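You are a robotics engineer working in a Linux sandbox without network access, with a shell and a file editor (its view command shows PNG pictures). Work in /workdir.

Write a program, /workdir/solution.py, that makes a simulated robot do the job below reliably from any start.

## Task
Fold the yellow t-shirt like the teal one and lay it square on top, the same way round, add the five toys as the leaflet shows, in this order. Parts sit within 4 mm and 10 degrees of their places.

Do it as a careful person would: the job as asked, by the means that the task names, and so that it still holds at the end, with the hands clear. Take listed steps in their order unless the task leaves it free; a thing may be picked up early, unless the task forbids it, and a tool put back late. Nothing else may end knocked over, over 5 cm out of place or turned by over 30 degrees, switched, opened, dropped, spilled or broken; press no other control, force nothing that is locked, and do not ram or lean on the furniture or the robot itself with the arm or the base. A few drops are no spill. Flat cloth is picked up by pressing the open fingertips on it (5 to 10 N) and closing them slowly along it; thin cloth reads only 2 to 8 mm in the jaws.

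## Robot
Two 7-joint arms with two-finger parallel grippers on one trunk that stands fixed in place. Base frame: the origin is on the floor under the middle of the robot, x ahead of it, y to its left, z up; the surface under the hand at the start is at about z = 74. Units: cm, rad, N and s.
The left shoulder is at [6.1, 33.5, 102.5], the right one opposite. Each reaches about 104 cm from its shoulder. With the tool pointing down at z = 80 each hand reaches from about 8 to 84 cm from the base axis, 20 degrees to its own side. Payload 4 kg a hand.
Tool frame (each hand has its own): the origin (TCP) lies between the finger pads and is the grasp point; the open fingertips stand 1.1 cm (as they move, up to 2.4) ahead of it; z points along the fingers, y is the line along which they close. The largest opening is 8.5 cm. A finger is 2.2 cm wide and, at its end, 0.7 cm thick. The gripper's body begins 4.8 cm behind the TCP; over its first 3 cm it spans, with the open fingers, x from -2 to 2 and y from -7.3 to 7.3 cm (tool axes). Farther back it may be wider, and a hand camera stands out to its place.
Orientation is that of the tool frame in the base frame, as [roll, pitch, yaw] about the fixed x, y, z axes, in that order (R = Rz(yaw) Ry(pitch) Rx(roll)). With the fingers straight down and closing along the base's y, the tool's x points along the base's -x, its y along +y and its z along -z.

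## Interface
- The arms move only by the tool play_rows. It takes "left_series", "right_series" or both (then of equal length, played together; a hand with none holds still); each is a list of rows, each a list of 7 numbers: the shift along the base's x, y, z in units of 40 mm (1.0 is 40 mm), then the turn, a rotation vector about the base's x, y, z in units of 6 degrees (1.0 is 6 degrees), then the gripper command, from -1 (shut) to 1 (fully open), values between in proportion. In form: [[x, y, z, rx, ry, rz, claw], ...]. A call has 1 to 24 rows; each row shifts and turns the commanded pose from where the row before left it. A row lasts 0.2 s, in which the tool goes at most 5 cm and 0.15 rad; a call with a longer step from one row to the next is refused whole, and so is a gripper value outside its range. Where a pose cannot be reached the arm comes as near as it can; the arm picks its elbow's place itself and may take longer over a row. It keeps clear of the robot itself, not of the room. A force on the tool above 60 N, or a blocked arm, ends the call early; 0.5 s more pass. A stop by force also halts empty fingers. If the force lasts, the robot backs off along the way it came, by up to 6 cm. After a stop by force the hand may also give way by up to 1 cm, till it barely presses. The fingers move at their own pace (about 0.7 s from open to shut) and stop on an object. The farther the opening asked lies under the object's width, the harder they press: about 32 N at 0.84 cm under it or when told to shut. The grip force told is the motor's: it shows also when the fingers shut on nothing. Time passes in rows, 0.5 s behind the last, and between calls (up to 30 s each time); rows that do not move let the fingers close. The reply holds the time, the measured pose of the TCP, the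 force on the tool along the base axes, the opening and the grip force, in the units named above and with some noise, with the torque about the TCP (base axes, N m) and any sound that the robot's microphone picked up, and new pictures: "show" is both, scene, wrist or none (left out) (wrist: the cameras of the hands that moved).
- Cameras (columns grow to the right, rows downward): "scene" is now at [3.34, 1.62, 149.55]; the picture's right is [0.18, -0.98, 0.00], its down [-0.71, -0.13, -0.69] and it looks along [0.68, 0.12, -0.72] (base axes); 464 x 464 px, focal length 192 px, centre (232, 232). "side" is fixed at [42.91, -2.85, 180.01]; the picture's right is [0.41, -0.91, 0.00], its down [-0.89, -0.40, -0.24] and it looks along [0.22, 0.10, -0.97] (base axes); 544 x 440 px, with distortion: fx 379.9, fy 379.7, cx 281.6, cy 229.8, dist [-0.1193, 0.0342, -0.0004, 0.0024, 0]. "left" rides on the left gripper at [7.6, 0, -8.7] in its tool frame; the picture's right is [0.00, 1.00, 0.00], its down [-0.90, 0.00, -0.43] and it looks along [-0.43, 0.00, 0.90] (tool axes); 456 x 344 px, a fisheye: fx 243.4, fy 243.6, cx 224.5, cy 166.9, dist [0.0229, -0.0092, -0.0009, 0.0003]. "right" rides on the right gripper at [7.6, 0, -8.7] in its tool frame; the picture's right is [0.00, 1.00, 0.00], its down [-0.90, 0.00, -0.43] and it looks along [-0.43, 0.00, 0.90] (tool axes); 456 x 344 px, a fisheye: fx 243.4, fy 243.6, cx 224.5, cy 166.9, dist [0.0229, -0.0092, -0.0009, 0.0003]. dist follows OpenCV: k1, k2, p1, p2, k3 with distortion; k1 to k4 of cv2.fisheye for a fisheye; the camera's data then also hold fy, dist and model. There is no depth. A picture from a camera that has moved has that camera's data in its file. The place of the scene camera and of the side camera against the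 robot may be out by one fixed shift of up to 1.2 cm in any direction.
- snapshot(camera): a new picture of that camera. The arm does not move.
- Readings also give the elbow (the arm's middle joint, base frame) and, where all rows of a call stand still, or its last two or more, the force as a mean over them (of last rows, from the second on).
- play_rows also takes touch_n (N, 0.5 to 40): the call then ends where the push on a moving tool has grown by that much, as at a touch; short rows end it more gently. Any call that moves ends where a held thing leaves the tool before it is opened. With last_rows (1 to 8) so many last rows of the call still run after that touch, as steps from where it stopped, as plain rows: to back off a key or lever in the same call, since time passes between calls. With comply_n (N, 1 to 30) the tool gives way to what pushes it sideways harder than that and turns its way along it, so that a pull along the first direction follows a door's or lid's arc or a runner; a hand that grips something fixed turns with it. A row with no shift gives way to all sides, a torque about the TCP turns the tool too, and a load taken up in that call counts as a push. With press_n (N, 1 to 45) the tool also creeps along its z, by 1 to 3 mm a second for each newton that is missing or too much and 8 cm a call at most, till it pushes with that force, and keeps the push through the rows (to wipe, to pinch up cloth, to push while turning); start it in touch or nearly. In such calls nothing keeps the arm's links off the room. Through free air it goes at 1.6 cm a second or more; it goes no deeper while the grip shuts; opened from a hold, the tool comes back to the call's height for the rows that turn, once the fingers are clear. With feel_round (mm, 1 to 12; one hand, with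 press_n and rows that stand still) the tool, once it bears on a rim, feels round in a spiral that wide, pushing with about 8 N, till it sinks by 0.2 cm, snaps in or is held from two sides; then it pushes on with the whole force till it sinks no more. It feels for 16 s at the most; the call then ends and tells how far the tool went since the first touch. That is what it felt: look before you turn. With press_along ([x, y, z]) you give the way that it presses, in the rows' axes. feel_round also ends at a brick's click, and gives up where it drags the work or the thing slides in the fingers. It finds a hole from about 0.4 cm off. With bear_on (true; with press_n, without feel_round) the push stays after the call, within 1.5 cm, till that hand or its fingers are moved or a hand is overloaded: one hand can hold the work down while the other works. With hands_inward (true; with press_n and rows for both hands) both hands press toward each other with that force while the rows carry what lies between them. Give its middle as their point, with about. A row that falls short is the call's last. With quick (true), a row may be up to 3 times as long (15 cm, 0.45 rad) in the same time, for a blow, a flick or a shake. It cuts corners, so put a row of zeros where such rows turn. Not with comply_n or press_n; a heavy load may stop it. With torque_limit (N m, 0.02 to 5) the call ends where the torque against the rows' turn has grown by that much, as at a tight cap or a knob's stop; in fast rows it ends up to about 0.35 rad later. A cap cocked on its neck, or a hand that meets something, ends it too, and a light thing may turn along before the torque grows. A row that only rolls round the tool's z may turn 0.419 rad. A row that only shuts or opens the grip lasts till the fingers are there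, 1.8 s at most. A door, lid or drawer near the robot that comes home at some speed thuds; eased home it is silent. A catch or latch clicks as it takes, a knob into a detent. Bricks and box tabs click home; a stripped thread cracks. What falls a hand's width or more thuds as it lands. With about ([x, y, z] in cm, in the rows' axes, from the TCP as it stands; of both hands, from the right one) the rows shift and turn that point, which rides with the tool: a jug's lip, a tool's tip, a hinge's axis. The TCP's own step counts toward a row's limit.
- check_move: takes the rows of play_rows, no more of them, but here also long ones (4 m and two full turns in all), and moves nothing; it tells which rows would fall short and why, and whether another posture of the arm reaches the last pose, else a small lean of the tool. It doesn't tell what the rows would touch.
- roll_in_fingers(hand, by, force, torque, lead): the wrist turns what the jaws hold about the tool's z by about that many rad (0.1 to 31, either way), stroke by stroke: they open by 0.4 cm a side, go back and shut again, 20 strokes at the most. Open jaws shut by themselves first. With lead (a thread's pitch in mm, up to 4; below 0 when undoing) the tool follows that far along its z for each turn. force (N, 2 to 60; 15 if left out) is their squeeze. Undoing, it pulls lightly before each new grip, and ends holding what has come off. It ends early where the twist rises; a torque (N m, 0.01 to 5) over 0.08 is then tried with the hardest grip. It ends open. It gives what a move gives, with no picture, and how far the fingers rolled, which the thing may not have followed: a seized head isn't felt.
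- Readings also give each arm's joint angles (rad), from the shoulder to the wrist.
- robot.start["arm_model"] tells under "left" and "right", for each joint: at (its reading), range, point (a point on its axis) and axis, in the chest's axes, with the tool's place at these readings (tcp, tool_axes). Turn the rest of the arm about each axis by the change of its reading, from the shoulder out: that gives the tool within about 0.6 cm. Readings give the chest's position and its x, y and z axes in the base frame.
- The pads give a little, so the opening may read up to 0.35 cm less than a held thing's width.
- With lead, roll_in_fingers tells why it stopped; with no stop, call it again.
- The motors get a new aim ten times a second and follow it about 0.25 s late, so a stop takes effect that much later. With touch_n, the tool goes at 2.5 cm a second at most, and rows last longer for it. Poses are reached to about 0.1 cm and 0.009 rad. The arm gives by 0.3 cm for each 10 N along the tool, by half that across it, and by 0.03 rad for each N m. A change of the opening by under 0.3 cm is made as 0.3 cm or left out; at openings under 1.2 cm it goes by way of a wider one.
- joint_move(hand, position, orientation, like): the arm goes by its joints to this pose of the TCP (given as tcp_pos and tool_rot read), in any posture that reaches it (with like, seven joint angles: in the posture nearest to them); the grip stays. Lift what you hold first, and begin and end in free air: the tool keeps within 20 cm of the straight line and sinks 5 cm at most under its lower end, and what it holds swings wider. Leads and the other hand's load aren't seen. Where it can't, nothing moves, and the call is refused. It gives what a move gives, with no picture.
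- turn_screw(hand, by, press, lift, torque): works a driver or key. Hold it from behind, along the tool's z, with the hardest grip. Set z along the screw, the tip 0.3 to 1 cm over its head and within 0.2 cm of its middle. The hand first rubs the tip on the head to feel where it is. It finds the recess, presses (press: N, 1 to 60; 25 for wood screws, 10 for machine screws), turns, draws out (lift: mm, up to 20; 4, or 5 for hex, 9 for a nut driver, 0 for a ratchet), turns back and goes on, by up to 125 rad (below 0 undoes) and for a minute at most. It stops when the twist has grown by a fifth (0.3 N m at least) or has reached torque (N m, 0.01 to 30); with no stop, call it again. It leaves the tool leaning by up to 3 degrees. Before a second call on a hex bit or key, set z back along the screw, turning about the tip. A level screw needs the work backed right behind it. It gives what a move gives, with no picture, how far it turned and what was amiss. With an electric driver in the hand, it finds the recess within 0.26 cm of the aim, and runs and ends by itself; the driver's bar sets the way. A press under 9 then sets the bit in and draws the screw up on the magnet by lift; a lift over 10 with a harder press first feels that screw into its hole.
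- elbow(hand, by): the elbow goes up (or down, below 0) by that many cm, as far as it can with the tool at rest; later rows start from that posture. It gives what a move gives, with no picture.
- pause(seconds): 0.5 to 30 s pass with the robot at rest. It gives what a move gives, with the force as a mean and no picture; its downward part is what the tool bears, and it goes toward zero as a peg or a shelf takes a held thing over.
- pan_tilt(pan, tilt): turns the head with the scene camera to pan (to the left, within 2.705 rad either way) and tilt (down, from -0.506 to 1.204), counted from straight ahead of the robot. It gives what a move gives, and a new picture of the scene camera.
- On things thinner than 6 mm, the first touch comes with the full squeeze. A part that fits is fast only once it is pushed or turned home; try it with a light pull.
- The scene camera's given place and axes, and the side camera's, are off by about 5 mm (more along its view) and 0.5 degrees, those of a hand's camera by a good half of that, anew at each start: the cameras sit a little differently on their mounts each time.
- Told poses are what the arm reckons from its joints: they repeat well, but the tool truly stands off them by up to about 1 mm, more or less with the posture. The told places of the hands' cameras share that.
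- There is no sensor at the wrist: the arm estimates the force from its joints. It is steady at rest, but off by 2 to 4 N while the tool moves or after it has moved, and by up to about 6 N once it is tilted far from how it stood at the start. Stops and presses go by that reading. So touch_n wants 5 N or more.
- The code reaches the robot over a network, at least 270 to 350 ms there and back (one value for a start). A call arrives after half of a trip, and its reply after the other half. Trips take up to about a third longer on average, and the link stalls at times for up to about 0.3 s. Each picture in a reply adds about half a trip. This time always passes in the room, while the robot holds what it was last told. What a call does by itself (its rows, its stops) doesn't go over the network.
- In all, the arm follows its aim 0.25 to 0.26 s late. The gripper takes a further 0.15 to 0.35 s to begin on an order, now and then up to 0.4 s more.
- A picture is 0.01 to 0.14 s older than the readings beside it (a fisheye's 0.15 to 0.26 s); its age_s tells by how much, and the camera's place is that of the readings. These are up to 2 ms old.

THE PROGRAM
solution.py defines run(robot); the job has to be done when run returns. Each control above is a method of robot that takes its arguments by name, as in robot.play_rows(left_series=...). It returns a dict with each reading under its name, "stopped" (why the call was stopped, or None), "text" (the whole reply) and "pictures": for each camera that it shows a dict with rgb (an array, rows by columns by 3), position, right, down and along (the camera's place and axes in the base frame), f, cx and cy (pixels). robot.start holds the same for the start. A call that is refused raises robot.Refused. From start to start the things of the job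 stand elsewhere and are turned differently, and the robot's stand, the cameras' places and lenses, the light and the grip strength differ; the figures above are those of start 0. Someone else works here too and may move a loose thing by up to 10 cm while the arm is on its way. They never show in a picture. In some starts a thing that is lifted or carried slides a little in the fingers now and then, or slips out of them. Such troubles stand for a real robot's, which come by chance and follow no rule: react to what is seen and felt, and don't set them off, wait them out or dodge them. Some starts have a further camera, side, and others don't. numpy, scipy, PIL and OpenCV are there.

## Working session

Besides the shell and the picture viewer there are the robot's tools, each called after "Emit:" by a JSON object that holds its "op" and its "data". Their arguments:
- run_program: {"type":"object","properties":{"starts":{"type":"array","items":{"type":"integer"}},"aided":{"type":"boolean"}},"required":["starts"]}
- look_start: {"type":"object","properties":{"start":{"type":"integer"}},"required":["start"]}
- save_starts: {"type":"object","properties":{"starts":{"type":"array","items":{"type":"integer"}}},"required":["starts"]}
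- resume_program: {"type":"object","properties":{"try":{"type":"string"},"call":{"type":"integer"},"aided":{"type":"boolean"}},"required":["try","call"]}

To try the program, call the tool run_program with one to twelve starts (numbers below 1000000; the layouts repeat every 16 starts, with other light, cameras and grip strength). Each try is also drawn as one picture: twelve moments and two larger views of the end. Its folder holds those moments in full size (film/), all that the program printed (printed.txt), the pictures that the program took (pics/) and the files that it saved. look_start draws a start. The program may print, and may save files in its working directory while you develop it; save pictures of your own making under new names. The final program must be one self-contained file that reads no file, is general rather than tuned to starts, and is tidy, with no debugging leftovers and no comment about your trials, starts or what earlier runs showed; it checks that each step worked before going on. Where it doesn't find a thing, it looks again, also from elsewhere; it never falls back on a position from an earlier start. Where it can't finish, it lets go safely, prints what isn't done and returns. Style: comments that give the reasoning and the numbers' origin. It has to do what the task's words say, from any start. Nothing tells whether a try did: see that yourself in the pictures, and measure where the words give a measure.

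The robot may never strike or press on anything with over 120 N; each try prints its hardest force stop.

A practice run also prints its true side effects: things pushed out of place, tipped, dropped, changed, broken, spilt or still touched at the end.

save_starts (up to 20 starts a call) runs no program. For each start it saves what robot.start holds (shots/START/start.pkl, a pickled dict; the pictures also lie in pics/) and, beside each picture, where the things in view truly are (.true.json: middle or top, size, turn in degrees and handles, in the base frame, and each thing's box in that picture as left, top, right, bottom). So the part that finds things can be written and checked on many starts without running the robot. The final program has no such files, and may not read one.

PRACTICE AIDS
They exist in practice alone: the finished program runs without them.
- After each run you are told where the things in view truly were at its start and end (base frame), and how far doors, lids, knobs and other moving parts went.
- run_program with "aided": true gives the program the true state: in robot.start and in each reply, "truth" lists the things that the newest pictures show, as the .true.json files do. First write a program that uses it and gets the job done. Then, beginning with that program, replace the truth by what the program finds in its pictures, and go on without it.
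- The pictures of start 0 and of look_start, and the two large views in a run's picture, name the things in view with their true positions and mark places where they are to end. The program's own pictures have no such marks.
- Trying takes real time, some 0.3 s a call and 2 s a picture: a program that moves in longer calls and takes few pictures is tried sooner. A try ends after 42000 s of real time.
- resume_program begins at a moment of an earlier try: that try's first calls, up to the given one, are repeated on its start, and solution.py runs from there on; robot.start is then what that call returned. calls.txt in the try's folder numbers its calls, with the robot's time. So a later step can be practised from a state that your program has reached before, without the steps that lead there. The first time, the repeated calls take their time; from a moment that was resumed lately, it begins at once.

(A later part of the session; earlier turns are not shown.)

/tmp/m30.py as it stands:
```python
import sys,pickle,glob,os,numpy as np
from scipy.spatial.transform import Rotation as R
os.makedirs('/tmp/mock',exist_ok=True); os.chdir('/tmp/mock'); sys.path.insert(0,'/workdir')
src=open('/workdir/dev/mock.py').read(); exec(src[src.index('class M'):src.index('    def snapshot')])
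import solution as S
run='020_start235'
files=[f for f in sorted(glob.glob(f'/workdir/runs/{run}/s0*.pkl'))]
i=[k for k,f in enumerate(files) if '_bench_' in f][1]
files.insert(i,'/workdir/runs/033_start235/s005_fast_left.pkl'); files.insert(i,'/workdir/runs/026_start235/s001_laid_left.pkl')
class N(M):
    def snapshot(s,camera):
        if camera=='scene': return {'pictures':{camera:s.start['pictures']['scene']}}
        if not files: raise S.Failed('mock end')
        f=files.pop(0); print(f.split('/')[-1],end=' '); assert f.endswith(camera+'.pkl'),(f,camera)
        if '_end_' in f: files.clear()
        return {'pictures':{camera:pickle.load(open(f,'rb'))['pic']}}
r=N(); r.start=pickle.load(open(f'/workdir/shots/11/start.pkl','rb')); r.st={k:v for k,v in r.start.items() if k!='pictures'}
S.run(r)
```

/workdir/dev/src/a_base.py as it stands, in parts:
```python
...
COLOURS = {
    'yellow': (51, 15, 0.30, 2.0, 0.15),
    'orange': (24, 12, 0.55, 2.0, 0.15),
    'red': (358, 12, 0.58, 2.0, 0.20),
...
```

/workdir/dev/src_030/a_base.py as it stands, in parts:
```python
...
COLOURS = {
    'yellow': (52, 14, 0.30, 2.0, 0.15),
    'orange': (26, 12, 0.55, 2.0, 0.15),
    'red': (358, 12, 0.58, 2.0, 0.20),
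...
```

```bash
cd /workdir; cat dev/src/b_seecloth.py dev/src/c_fold.py
```

```text
# ---------------------------------------------------------------- seeing the shirts

# The flat yellow shirt from the middle of its hem: hem corner, armpit, sleeve's two corners, shoulder, neck.
SHIRT = mirrored([(0, 16.65), (26, 16.65), (24.8, 20.3), (34, 26), (40.5, 14), (43.6, 7), (45, 5.5), (43.7, 4), (43.3, 0)])
NECK = 43.3
# The teal shirt from its middle: fold, shoulder, neck. Its top lies 2.5 over the table.
PILE = mirrored([(-10.8, 8.2), (-10, 8.9), (8.6, 9.0), (9.7, 7), (10.8, 5.3), (9.9, 3.8), (9.5, 0)])
PILE_TOP = 2.5
PILE_SIZE = np.array([22.9, 18.9])
PACKET_EDGE = 4.5       # the height at which the folded shirt on top of it is widest
TRAY = mirrored([(-14.6, 15.8), (14.6, 15.8)])
TRAY_HEIGHT = 3.6
WORKSPACE = Frame((0, 0)), (25, 115), (-65, 85)


def find_flat_shirt(pictures, near=None):
    """The frame of the flat shirt (origin: middle of the hem, u to the neck) and how much of it is seen to fit."""
    middle = np.array([NECK / 2, 0])
    if near is None:
        plan = Plan(*WORKSPACE, 0.3, 1.0)
    else:
        plan = Plan(near, (-14, 60), (-40, 40), 0.3, 0.4)
    frame, fit = plan.fit(plan.evidence(pictures, ['yellow'], ['table']), SHIRT - middle, range(-32, 33, 4))
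    return Frame(frame(*-middle), frame.yaw), fit


def find_pile(pictures, near=None):
    """The frame of the teal shirt (origin: its middle, u to the neck) and how much of it is seen to fit."""
    if near is None:
        plan = Plan(*WORKSPACE, PILE_TOP - 0.5, 1.0)
    else:
        plan = Plan(near, (-26, 26), (-24, 24), PILE_TOP - 0.5, 0.25)
    pile, fit = plan.fit(plan.evidence(pictures, ['teal'], ['pink', 'table']), PILE, range(-32, 33, 4))
    if near is not None:
        # The soft outline tells the turn to 2 degrees only; where the tray agrees, its straight walls tell it better.
        plan = Plan(pile, (-22, 22), (-26, 20), TRAY_HEIGHT, 0.25)
        tray, _ = plan.fit(plan.evidence(pictures, ['pink', 'white', 'teal'], ['table']), TRAY, range(-4, 5, 2))
        if abs(tray.yaw - pile.yaw) < 4:
            pile = Frame(pile.origin, tray.yaw)
    return pile, fit


class Outline:
    """The outline of the yellow shirt, front up and neck along u, as seen at the height h in a piece of a frame."""

    def __init__(self, picture, frame, u_range, v_range, h):
        plan = Plan(frame, u_range, v_range, h, 0.2)
        mask = largest_patch(plan.of(picture, picture.colour('yellow')) > 0.5)
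        self.area = mask.sum() * plan.cell ** 2
        if self.area < 200:         # half of the finished packet
            raise Failed('the yellow shirt is not where it was laid')
        cactus = frame.local(plan.points[mask & (plan.of(picture, picture.colour('green')) > 0.5)])
        self.front_up = len(cactus) * plan.cell ** 2 > 5         # the print covers 10 to 19 square cm
        rows, columns = mask.any(axis=1), mask.any(axis=0)
        self.u, self.v = plan.u[rows], plan.v[columns]
        self.right = plan.v[mask.argmax(axis=1)][rows]
        self.left = plan.v[::-1][mask[:, ::-1].argmax(axis=1)][rows]
        self.near = plan.u[mask.argmax(axis=0)][columns]
        self.far = plan.u[::-1][mask[::-1].argmax(axis=0)][columns]
        self.neck = self.find_neck()
        # The neck lies 11 beyond the middle of the print. If it seems much nearer, a shoulder has flopped under.
        if self.front_up and self.neck[0] - cactus[:, 0].mean() < 9.3:
            self.neck = cactus.mean(axis=0)[:2] + [11.1, 0]

    def find_neck(self):
        """The middle of the neck: where the far edge has the shape of the collar with its two points."""
        across = np.linspace(-6.6, 6.6, 67)
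        collar = np.interp(np.abs(across), SHIRT[8::-1, 1][:5], SHIRT[8::-1, 0][:5]) - NECK

        def match(v):
            rest = np.interp(v + across, self.v, self.far, left=-50, right=-50) - collar
            slope, level = np.polyfit(across, rest, 1)
            return np.std(rest - slope * across) + 0.1 * abs(slope) + 0.05 * (self.far.max() - level), level, v

        return np.array(min(map(match, self.v))[1:])

    def side(self, edge, u_from, u_to):
        """A straight line v(u) through a stretch of the left or right edge."""
        part = (self.u > u_from) & (self.u < u_to)
        if part.sum() < 10:
            raise Failed('the yellow shirt is crumpled')
        return np.poly1d(np.polyfit(self.u[part], edge[part], 1))


def shoulder_is_under(picture, bench):
    """Is the collar's left point, near v = 13 on the bench, missing? Lying flat, it is within 0.5 as far out as the right."""
    shape = Outline(picture, bench, (20, 52), (-6, 22), 0.7)
    left, right = (np.interp(np.arange(*span, 0.2), shape.v, shape.far).max() for span in ((11, 17), (-2, 5)))
    log('  left point', left, left - right)  # DEV
    return left < right - 0.7


def cloth_points(picture):
    """Points of the table, one per square cm, that lie at least 2 cm inside the yellow shirt."""
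    plan = Plan(*WORKSPACE, 0.5, 1.0)
    return plan.points[ndimage.binary_erosion(largest_patch(plan.of(picture, picture.colour('yellow')) > 0.5), iterations=2)]


def has_moved(points, pictures):
    """Does bare table show where the shirt was?"""
    bare = np.zeros(len(points), bool)
    for picture in pictures:
        table, depth = picture.colour('table') > 0.5, picture.hsv[..., 1] * picture.hsv[..., 2]
        # In bluish light the fingers take on the table's hue, but under half its depth of colour.
        table &= depth > 0.6 * np.percentile(np.append(depth[table], 0.2), 75)
        bare |= sample(np.float32(table), picture.project(points)) > 0.5
    log('  bare', int(bare.sum()), 'of', len(points))  # DEV
    return bare.sum() > 12


# ---------------------------------------------------------------- folding

# The shirt lies on its front but must end front up. Three lifts with both hands do that:
#   flip:  take it by its right side and lay it over to the left; it comes to lie front up on its own left flap;
#   tuck:  take it on the other fold line, let that flap hang and lay the shirt down on it;
#   drape: take the strip by its middle, so that it hangs folded, and lay it on the pile.
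# The first two are done on the "bench": a frame on the table left of the tray, with the hem near u = 0.

STRIP = 16.4            # its width; narrower than the pile, as it spreads by up to 3 when doubled
FOLD_LINE = 8.9         # from the neck's middle; the fold comes out 0.7 inside the pinch
TAUT = 42.5             # from hem to neck when the shirt is pulled just straight
ONE_SHEET, TWO_SHEETS, FOUR_SHEETS = 0.12, 0.26, 0.55      # least readings of the jaws; one sheet reads 0.19
TRIES = 4
Grip = namedtuple('Grip', 'goal gap least aside')       # aside: the shift to fresh cloth if it reads under least


def pinch(arms, grips, seen):
    """Pinches the cloth with a Grip per hand. False, with open hands above it, if it had moved or was not caught."""
    def above(h):
        return {hand: Goal(grip.goal.at + h * UP, grip.goal.turn, grip.gap) for hand, grip in grips.items()}

    def pressed(gaps, rows):
        # Rows that only change the grip wait for the fingers; a trace of a shift keeps them to their 0.2 s.
        # The full 10 N that cloth allows are needed to gather the lower sheets too.
        arms.attempt({**{hand: Goal(arms.at(hand) - 0.06 * UP, None, gap) for hand, gap in gaps.items()}, 'rows': rows},
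                     {**{hand: Goal(arms.at(hand) - 0.04 * UP) for hand in gaps}, 'rows': 2},
                     press_n=10, press_along=[0, 0, -1])

    def gather(gaps):
        pressed(gaps, 1)
        pressed(dict.fromkeys(gaps, 0), 8)
        if arms.now['stopped']:     # cloth that gives way between the closing fingers ends the call like a dropped thing
            pressed(dict.fromkeys(gaps, 0), 3)
        info(arms, 'shut')  # DEV

    def lift(hands):
        # The press has left the commanded pose under the true one, so this comes out short.
        arms.attempt({hand: Goal(arms.at(hand) + 2.5 * UP) for hand in hands}, step=0.7)

    # One hand after the other: where the right arm has to pass under the left one, the left must be there first.
    for hand in HANDS:
        arms.move({hand: above(10)[hand]})
    arms.move(above(4))
    if has_moved(seen, [arms.picture(hand, 'hover') for hand in HANDS]):
        arms.move(above(10))
        return False
    arms.move(above(0.5), step=2)
    wide = {hand: grip.gap for hand, grip in grips.items()}
    gather(wide)
    # A pinch that missed a sheet would pull the sheets apart. Opening on the table spreads its ridge again.
    thin = {hand: grip.gap for hand, grip in grips.items() if arms.opening(hand) < grip.least}
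    if thin:
        pressed(thin, 5)
        lift(thin)
        arms.move(*({hand: Goal(above(h)[hand].at + grips[hand].aside, None, thin[hand] + 0.5) for hand in thin}
                    for h in (2.5, 0.5)), step=2)
        gather(dict.fromkeys(thin))
    caught = min(map(arms.opening, HANDS)) >= ONE_SHEET
    if not caught:
        pressed(wide, 5)
    lift(HANDS)
    if not caught:
        arms.move(above(10), step=2)
    return caught


def let_go(arms, way, gap=3.0):
    """Opens a little and draws the fingers off along the cloth, which spreads the pinched ridge again."""
    ends = {hand: arms.at(hand) for hand in HANDS}
    info(arms, 'laid')  # DEV
    arms.move({**{hand: Goal(gap=gap) for hand in HANDS}, 'rows': 2},
              {**{hand: Goal(ends[hand] + way) for hand in HANDS}, 'rows': 3},
              {hand: Goal(ends[hand] + way + 7 * UP) for hand in HANDS})


def look_at_bench(arms, bench, middle):
    """A picture from the left hand, 42 cm over a point of the bench, with the right hand out of its view."""
    arms.move({'right': Goal(bench(2, -16, 20), tool(70, 50))})
    arms.move({'left': arms.viewpoint('left', bench(*middle), 42)})
    return arms.picture('left', 'bench')


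def left_goal(at, heading, lean=20):
    """The left hand works at the far end of the shirt, where it may have to lean more to reach."""
    return Goal(at, tool(heading, least_lean('left', at, heading, lean)))


def flip(arms, shirt, bench):
    """Lays the flat shirt front up on the bench, with the first flap folded under it."""
    for _ in range(TRIES):
        picture = look_at_bench(arms, bench, bench.local(shirt(21, 0))[:2])
        shirt, fit = find_flat_shirt([picture], shirt)
        log('flat', shirt.origin, shirt.yaw, fit)  # DEV
        if fit < 0.6:
            continue
        # Sleeve and hem corner, each far enough inside for both open fingertips to land on cloth. So near
        # to a seam, the upper sheet brings the lower one along.
        grips = {'left': Grip(left_goal(shirt(33, -22.3), shirt.yaw), 4.0, ONE_SHEET, shirt.axes @ [-1.5, 0.5, 0]),
                 'right': Grip(Goal(shirt(3.3, -15.3), tool(shirt.yaw + 90, 50)), 4.5, ONE_SHEET, shirt.axes @ [0.3, 0.8, 0])}
        if pinch(arms, grips, cloth_points(picture)):
            break
    else:
        raise Failed('the flat shirt could not be picked up')

    sleeve, hem = arms.at('left'), arms.at('right')
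    # The hands come 0.7 nearer to each other: a taut line between them would leave a ridge across the shirt.
    sleeve_u, hem_u = shirt.local(sleeve)[0] - 0.7, shirt.local(hem)[0]

    def both(hem_vh, hem_heading, sleeve_vh, sleeve_heading, lean):
        return {'left': left_goal(bench(sleeve_u, *sleeve_vh), bench.yaw + sleeve_heading, lean),
                'right': Goal(bench(hem_u, *hem_vh), tool(bench.yaw + hem_heading, 55))}

    # Drawn to the right and up, the shirt hangs with just its left flap on the table. The sleeve's pinch is 7
    # farther from the fold than the hem's, so its way is that much higher and longer.
    rise = [{'left': Goal(sleeve + [0, -3, 8]), 'right': Goal(hem + [0, -2, 4])}]
    hanging = both((-9.8, 22.7), 80, (-9.8, 29.7), 0, 40)
    # The free shoulder tends to curl to the left and land under the shirt. So the sleeve goes over on a high arc,
    # which keeps the collar stretched, and turned to the right.
    arc = [both((0.6, 20.7), 80, (0.6, 28.5), -25, 40), both((9, 12.9), 78, (11, 21.8), -25, 35),
           both((17.3, 5), 75, (19.8, 13.5), -12, 30)]
    # The left hand rolls over with the sleeve; kept upright, it would leave the sleeve's end curled.
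    end = both((20.3, 1.5), 75, (26.8, 5), 0, 20)
    end['left'] = end['left']._replace(turn=turned('x', -40) @ left_goal(end['left'].at + [0, 20, -8], 0, 25).turn)
    for _ in range(TRIES):
        arms.move(*rise, hanging, step=2.5)
        arms.move(*arc, end, step=2.5)
        if not shoulder_is_under(arms.picture('left', 'laid'), bench):
            break
        rise = arc[::-1]
    let_go(arms, bench.axes @ [0, 2.5, 0.5])


# (v, h) of the collar hand and of the hem hand from where the second fold is to lie: up and over to the right,
# till the flap hangs clear but the first fold stays down, then back low, so that the flap trails under.
TUCK_WAY = [((-1.5, 9), (-2.5, 6)), ((-6, 17.3), (-9, 12.3)), ((-17.1, 18.3), (-22, 14.8)), ((-19.5, 14.3), (-21.5, 12.3)),
            ((-12, 10.5), (-12.5, 9)), ((-5, 5.5), (-6, 4.5)), ((0, 1.5), (0.85, 1.5))]
HEM_LEAN = 48       # keeps the right arm low enough to pass under the left one


def tuck_legs(line, length, heading):
    """The way of both hands, this length apart. line: origin at the collar hand's end, u along the fold."""
    legs = []
    for collar, hem in TUCK_WAY:
        span = np.sqrt(length ** 2 - np.sum(np.subtract(collar, hem) ** 2))
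        legs.append({'left': left_goal(line(0, *collar), line.yaw),
                     'right': Goal(line(-span, *hem), tool(line.yaw + heading, HEM_LEAN))})
    return legs


def tuck(arms, bench):
    """Folds the second flap under, which leaves a strip with the collar in its middle."""
    for _ in range(TRIES):
        picture = look_at_bench(arms, bench, (19, 10))
        shape = Outline(picture, bench, (-10, 52), (-10, 42), 0.7)
        neck_u, neck_v = shape.neck
        # The shirt may lie askew, so at the hem the second fold goes by the first one.
        first = shape.side(shape.right, 3, 36)
        fold_v, hem_v = neck_v + FOLD_LINE, first(2) + STRIP
        hem_u = np.interp(hem_v, shape.v, shape.near)
        log('flipped', shape.front_up, shape.neck, hem_u, hem_v - fold_v, shape.side(shape.right, 3, 36)([2, 38]))  # DEV
        if not shape.front_up or not 35 < neck_u - hem_u < 47:
            raise Failed('the shirt did not come to lie front up')
        shoulder_u = neck_u - 2.3       # 1.8 inside the shoulder's edge on the fold line
        collar_u = min(shoulder_u, np.interp(fold_v, shape.v, shape.far) - 1.2)
        collar, hem = bench(collar_u, fold_v), bench(hem_u + 3, hem_v)
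        # Pulled taut, the fold comes out straight. It is laid level with the first fold, or the strip would be skew,
        # and 2.5 short of where it was, as the fingers draw it out again when they leave.
        slack = np.clip(TAUT - (neck_u - hem_u), 0, 5)
        slope = (fold_v - hem_v) / (collar_u - hem_u - 3)
        ends = np.interp(first(2) + 2, shape.v, shape.near), np.interp(first(38) + 2, shape.v, shape.far)
        shift = np.clip(np.mean(ends) - slope * STRIP + TAUT / 2 - 1.8 - shoulder_u, -2.5, 2.5)
        line = Frame(bench(collar_u + shift, fold_v - 2.5), bench.yaw + np.degrees(slope))
        # Jaws that close across the fold line pinch a ridge along it, so the least heading in reach is best.
        for heading in range(15, 76, 10):
            places = {'left': left_goal(collar, bench.yaw), 'right': Goal(hem, tool(bench.yaw + heading, HEM_LEAN))}
            higher = {hand: goal._replace(at=goal.at + 10 * UP) for hand, goal in places.items()}
            legs = tuck_legs(line, np.linalg.norm(collar - hem) + slack, heading)
            if arms.can(higher, places, *legs[1:4], legs[-1]):
                break
        log('heading', heading, 'slack', slack, 'shift', shift)  # DEV
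        grips = {'left': Grip(places['left'], 4.0, ONE_SHEET, bench.axes @ [-1.5, 0, 0]),
                 'right': Grip(places['right'], 4.7, TWO_SHEETS, bench.axes @ [2.5, 0, 0])}
        if pinch(arms, grips, cloth_points(picture)):
            break
    else:
        raise Failed('the half-folded shirt could not be picked up')
    legs = tuck_legs(line, np.linalg.norm(arms.at('left') - arms.at('right')) + slack, heading)
    arms.move(*legs[:3], step=2.5)
    arms.move(*legs[3:], step=2)
    let_go(arms, bench.axes @ [0, 3, 0.5])


def look_at_pile(arms, pile):
    """The exact frame of the teal shirt, by the right hand's camera."""
    for shift in ((0, 0), (-4, 4), (4, -4)):
        arms.swing('right', arms.viewpoint('right', pile(*shift, PILE_TOP), 34, heading=20, lean=28))
        arms.move({'right': Goal(gap=OPEN), 'rows': 2})
        found, fit = find_pile([arms.picture('right', 'pile')], pile)
        log('pile', found.origin, found.yaw, fit); truth('folded teal t-shirt')  # DEV
        if fit > 0.55:
            return found
    raise Failed('the teal shirt is not to be seen')


INWARD = {'left': -90, 'right': 90}     # headings with which the hands face each other across the strip
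STRIP_LEAN = 42                         # keeps the two hands' bodies and cameras apart
TOP_HALF = 22.0                         # 0.75 more than half the strip, so that the collar's half covers the hem
SKEW = -2.5                             # of the last fold; pinched square, the collar's half swings 1 to the right


def drape(arms, bench, pile):
    """Lays the strip doubled on the pile, collar on top, and returns where the pile then was."""
    for _ in range(TRIES):
        picture = look_at_bench(arms, bench, (19, 7))
        shape = Outline(picture, bench, (-10, 52), (-12, 36), 0.9)
        neck_u = shape.neck[0]
        left, right = (shape.side(edge, neck_u - 33, neck_u - 5) for edge in (shape.left, shape.right))
        middle, fold_u = (left + right) / 2, neck_u - TOP_HALF
        strip = Frame(bench(fold_u, middle(fold_u)), bench.yaw + np.degrees(np.arctan(middle[1])))
        log('strip', shape.front_up, shape.neck, 'off', shape.neck[1] - middle(neck_u), 'yaw', strip.yaw, 'width', np.interp(neck_u - np.array([39, 33, 27, 22, 16, 10, 4]), shape.u, shape.left - shape.right))  # DEV
        pile = look_at_pile(arms, pile)
        # A good quarter of the width inside each edge the strip hangs square, and the pinch still takes the flap under it.
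        half = (left - right)(fold_u) / 2
        grips = {}
        for hand, v in (('left', half - 5.3), ('right', 4.7 - half)):
            at, heading = strip(-v * np.radians(SKEW), v), strip.yaw + SKEW + INWARD[hand]
            goal = Goal(at, tool(heading, least_lean(hand, at, heading, STRIP_LEAN)))
            grips[hand] = Grip(goal, 5.5, FOUR_SHEETS, strip.axes @ [0, -np.sign(INWARD[hand]), 0])
        if pinch(arms, grips, cloth_points(picture)):
            break
    else:
        raise Failed('the folded strip could not be picked up by all its layers')
    # Drawn 1.2 apart, the cloth between the hands hangs without pleats.
    across = {hand: strip.local(arms.at(hand))[1] - 0.6 * np.sign(INWARD[hand]) for hand in HANDS}

    def both(frame, u, h, pitch):
        turn = frame.axes @ turned('y', -pitch)
        return {hand: Goal(frame(u, across[hand], h), turn @ tool(INWARD[hand], STRIP_LEAN)) for hand in HANDS}

    # At 29 the hanging ends, 24 long, pass over the tray's wall. They land on the pile's far edge, and the hands
    # then go down on an arc round that edge to the near one.
    place = Frame(pile(0, 0.2), pile.yaw)       # the strip trails a little to the right as it comes down
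    arms.move(both(strip, 0, 29, 45), step=2.5)
    arms.move(both(place, 12, 29, 45), step=2.5)
    # Pitched fingers lay the fold down level, but near the robot the elbow cannot bend enough for that.
    for pitch in range(40, -20, -5):
        if all(wrist_distance(hand, goal.at, goal.turn) > WRIST_NEAREST for hand, goal in both(place, -13, 7, pitch).items()):
            break
    arms.move(both(place, 11.2, 24.7, 45), both(place, -2.5, 9.3, pitch), both(place, -9, 4.6, pitch), step=2)
    let_go(arms, pile.axes @ [-3.5, 0, 2.4], gap=3.5)
    return pile


def square_up(arms, pile):
    """The shoulders spread as they come down. Both hands push them in, with the fingertips just over the teal shirt."""
    def both(v, h):
        goals = {}
        for hand, heading in INWARD.items():
            side = -np.sign(heading)
            lean = least_lean(hand, pile(5, side * 10, 3), pile.yaw + heading, 22)
            goals[hand] = Goal(pile(5, side * v, h), tool(pile.yaw + heading, lean), 4.0)
        return goals

    for hand in reversed(HANDS):        # the left hand reaches over to where the right one has been
        arms.move({hand: both(13, 14)[hand]})
    # The tray's wall stands at 12.3. The fingertips' inner corners are 2 farther in than the places given.
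    arms.move(both(13, 4.5), step=2)
    arms.attempt(both(11.6, 4), both(9.7, 2.8), step=0.5)
    info(arms, 'pat'); log(arms.now['left_ft_force'], arms.now['right_ft_force'])  # DEV
    arms.move(both(11.6, 4), both(13, 5), both(13, 14), step=1.5)


def check_packet(arms, pile):
    """Measures the folded shirt against the teal one and returns in what it is not neat. Leaves the left hand parked."""
    arms.move({'left': Goal(pile(-5, 36, 25), tool(-45, 30), OPEN), 'right': arms.viewpoint('right', pile(0, 0, 5), 30, lean=28)})
    shape = Outline(arms.picture('right', 'end'), pile, (-20, 20), (-18, 18), PACKET_EDGE)
    truth('yellow t-shirt', 'end')  # DEV
    sides = shape.far, shape.left, -shape.near, -shape.right
    beyond = np.array([side.max() for side in sides]) - np.tile(PILE_SIZE / 2, 2)
    measures = {'an edge is off by': (np.abs(beyond).max(), 2.5),
                'its size is off by': (np.abs(beyond[:2] + beyond[2:]).max(), 2.5),
                'its collar is off the middle by': (abs(shape.neck[1]), 2.5),
                'a part sticks out by': (max(side.max() - np.percentile(side, 70) for side in sides), 1.5)}
    log('packet', shape.front_up, beyond, {k: round(float(v[0]), 2) for k, v in measures.items()})  # DEV
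    if not shape.front_up or beyond.max() > 4:        # that far out it would lie on the block or the tray's wall
        raise Failed('it came down in disorder')
    return [f'{what} {value:.1f} cm' for what, (value, limit) in measures.items() if value > limit]


def locate(arms):
    """Where the shirt and the pile roughly are; brings both arms into the postures that they work in."""
    pictures = [Picture(arms.robot.start['pictures'][camera]) for camera in ('scene', *HANDS)]
    # Both wrists start near the end of their last joint's range, turned the other way round.
    arms.swing('left', Goal(np.array([60, 32, 103.0]), tool(0, 25)))
    arms.swing('right', Goal(np.array([48, -12, 102.0]), tool(20, 30)))
    # If the first pictures do not show both, the hands look at the table from further places.
    for left, right in (((70, 38), (58, -8)), ((55, 50), (55, -28)), ((80, 25), (62, 5)), (None, None)):
        (shirt, shirt_fit), (pile, pile_fit) = find_flat_shirt(pictures), find_pile(pictures)
        log('locate', shirt.origin, shirt.yaw, shirt_fit, pile.origin, pile.yaw, pile_fit)  # DEV
        if shirt_fit > 0.7 and pile_fit > 0.45:
            return shirt, pile
        if left is None:
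            raise Failed('the two shirts are not to be seen')
        arms.move({hand: arms.viewpoint(hand, np.array([*at, TABLE]), 45) for hand, at in zip(HANDS, (left, right))})
        pictures = [arms.picture(camera, 'search') for camera in ('scene', *HANDS)]


def fold(arms):
    """Folds the yellow shirt onto the pile and returns the pile's frame."""
    shirt, pile = locate(arms)
    pile = look_at_pile(arms, pile)
    # The bench lies 9 clear of the tray, and no nearer to the robot than the right elbow can bend for at the hem.
    bench = Frame((max(pile.origin[0] - 17, 46.5), pile.origin[1] + 21.5))
    log('bench', bench.origin)  # DEV
    flip(arms, shirt, bench)
    tuck(arms, bench)
    pile = drape(arms, bench, pile)
    square_up(arms, pile)
    return pile
```

```bash
cd /workdir; python3 - <<'E'
p='dev/src/a_base.py'; s=open(p).read()
s=s.replace("'yellow': (52, 14,","'yellow': (51, 15,").replace("'orange': (26, 12,","'orange': (24, 12,")
open(p,'w').write(s)
E
python3 dev/build.py final solution.py; python3 dev/lint.py solution.py | grep -v "unused local"; awk 'length>130' solution.py; python3 /tmp/wb3.py | grep new; time python3 /tmp/m30.py | tail -5; python3 dev/shear.py 034
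```

```text
unused globals {'run'}
unused methods []
unread attrs set()
bead tube      new 30 body [0.49 0.54 0.7 ] cap [0.78 0.78 0.89] hue [  7. 203. 358.] sat [0.   0.03 0.07] 223 223
bubble bottle  new 31 body [0.3  0.31 0.4 ] cap [0.7  0.78 0.85] hue [  5. 213. 355.] sat [0.   0.03 0.08] 223 221
chalk          new 30 body [0.68 0.72 0.82] cap [0.7  0.77 0.88] hue [133. 137. 142.] sat [0.33 0.35 0.37] 221 258
dough tub      new 30 body [0.45 0.54 0.75] cap [0.74 0.76 0.82] hue [54. 56. 58.] sat [0.68 0.74 0.79] 221 221
kaleidoscope   new 31 body [0.44 0.47 0.61] cap [0.75 0.77 0.88] hue [42. 46. 50.] sat [0.71 0.78 0.82] 221 221
s001_pile_right.pkl s002_bench_left.pkl s003_hover_left.pkl s004_hover_right.pkl s001_laid_left.pkl s005_fast_left.pkl s005_bench_left.pkl s006_hover_left.pkl s007_hover_right.pkl s008_bench_left.pkl s009_pile_right.pkl s010_hover_left.pkl s011_hover_right.pkl s012_end_right.pkl The yellow shirt lies folded on the teal one.
Not done: not all the toys are in (mock end).
        f_righ  f_yaw  f_hem    yaw    off    wid  taper    hem   tips    cac   coff    len   Ecac  Eneck Eneck_     EL     ER  Enear   Emid    Ewn    Ewf     Eu   Erel
034  273    9.9   -1.2   -6.8    1.6   -0.2   16.6    0.1   -4.2   -4.7   -2.5    0.4   41.7   -4.4   -0.0    9.8    1.5   -5.3   -1.9    0.4   17.3   19.1  -11.4    0.2
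034  274    9.2   -2.1   -9.0   -1.2   -0.0   16.5   -0.6   -3.3   -4.0   -1.9    0.4   41.2   -0.3    1.2   10.8    1.8   -2.6   -1.9    0.2   16.7   17.9  -10.6    0.8
034  275    9.3   -2.2  -10.5    0.0   -0.6   17.4   -0.9   -6.6   -9.4   -5.2    0.2   42.5   -6.1    1.0    9.1   -0.4   -0.2   -0.9    1.2   18.0   18.0  -11.6   -0.2
034  276    9.4   -1.3   -7.1    0.8   -0.3   16.4   -0.1   -7.3   -3.9   -3.7   -0.1   41.8   -2.5   -0.0   10.0    4.5    1.2   -0.8   -0.4   16.8   17.8  -12.0   -0.4
034  278   10.4   -1.8   -6.9    0.7   -0.6   16.9   -0.2   -4.8   -1.7   -2.6    0.1   41.3   -1.9    1.0   10.3    2.7   -5.3    1.4    0.4   16.0   18.3  -10.4    0.7
034  281    8.0   -1.8   -8.6   -1.6   -1.0   16.7   -0.4   -6.0   -2.5   -3.2   -0.4   41.7   -4.0   -0.8    9.6    2.0   -2.1   -0.2    0.4   17.1   18.2  -10.8   -1.2
034  282    9.6   -1.4   -9.3    1.0   -1.4   16.9   -0.1   -6.0   -3.1   -5.1    0.3   41.5   -5.3   -0.4   10.3    2.6   -8.1   -1.9    0.6   16.8   19.7  -10.6   -0.4
034  283    8.3   -3.2  -14.9   -3.2    1.2   17.1    0.9   -6.2   -9.3   -4.8    1.7   41.0   -7.9    1.8    9.8   -3.5   -6.4   -3.2    1.1   19.2   20.0  -11.4    1.7
034  284    9.0   -0.8   -8.3   -0.7    0.2   16.5    0.5   -3.5   -3.5   -2.7    1.0   42.0   -4.2    0.8    8.7   -2.7   -6.2    0.4    1.0   16.8   17.8  -11.2    0.6
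034  285    9.3   -0.5   -8.2    0.6   -0.4   16.5   -0.2   -8.8   -9.9   -6.8    1.5   41.7   -5.7    0.4    8.6    1.0   -1.8   -2.8   -0.7   18.6   19.4  -11.8    1.3
034  286    9.5   -0.7   -8.0    1.3   -0.2   16.8   -0.3   -7.2   -6.5   -4.4    0.6   41.7   -3.3    0.4    9.9    2.0   -4.9   -1.0   -0.4   17.5   19.4  -11.0    0.8
034  287    6.2    4.0  -11.1   -0.9   -0.9   16.4    0.4   -6.0   -2.2   -2.6   -0.8   41.2   -3.4   -0.8    8.6    3.2   -2.5    0.1   -0.3   16.8   18.4  -12.0   -0.5
mean        9.0   -1.1   -9.1   -0.1   -0.4   16.7   -0.1   -5.8   -5.1   -3.8    0.4   41.6   -4.1    0.4    9.6    1.2   -3.7   -1.1    0.3   17.3   18.7  -11.2    0.3
sd          1.0    1.7    2.2    1.4    0.6    0.3    0.5    1.6    2.8    1.4    0.7    0.4    2.0    0.8    0.7    2.2    2.7    1.3    0.6    0.9    0.8    0.5    0.8
Ecac       0.13   0.20   0.61   0.26  -0.26  -0.56  -0.40   0.42   0.66   0.70  -0.53  -0.14   1.00  -0.15   0.45   0.63   0.24   0.51  -0.40  -0.80  -0.60   0.34  -0.20
Eneck      0.39  -0.61  -0.34  -0.32   0.78   0.40   0.07   0.20  -0.51  -0.09   0.68  -0.10  -0.15   1.00   0.20  -0.64  -0.15  -0.26   0.46   0.38   0.05   0.17   0.80
Erel       0.31  -0.31  -0.26  -0.16   0.76   0.07   0.33  -0.01  -0.56  -0.25   0.86  -0.33  -0.20   0.80   0.05  -0.54  -0.33  -0.45   0.03   0.49   0.43   0.05   1.00
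real	0m1.107s
user	0m1.199s
sys	0m0.121s
```

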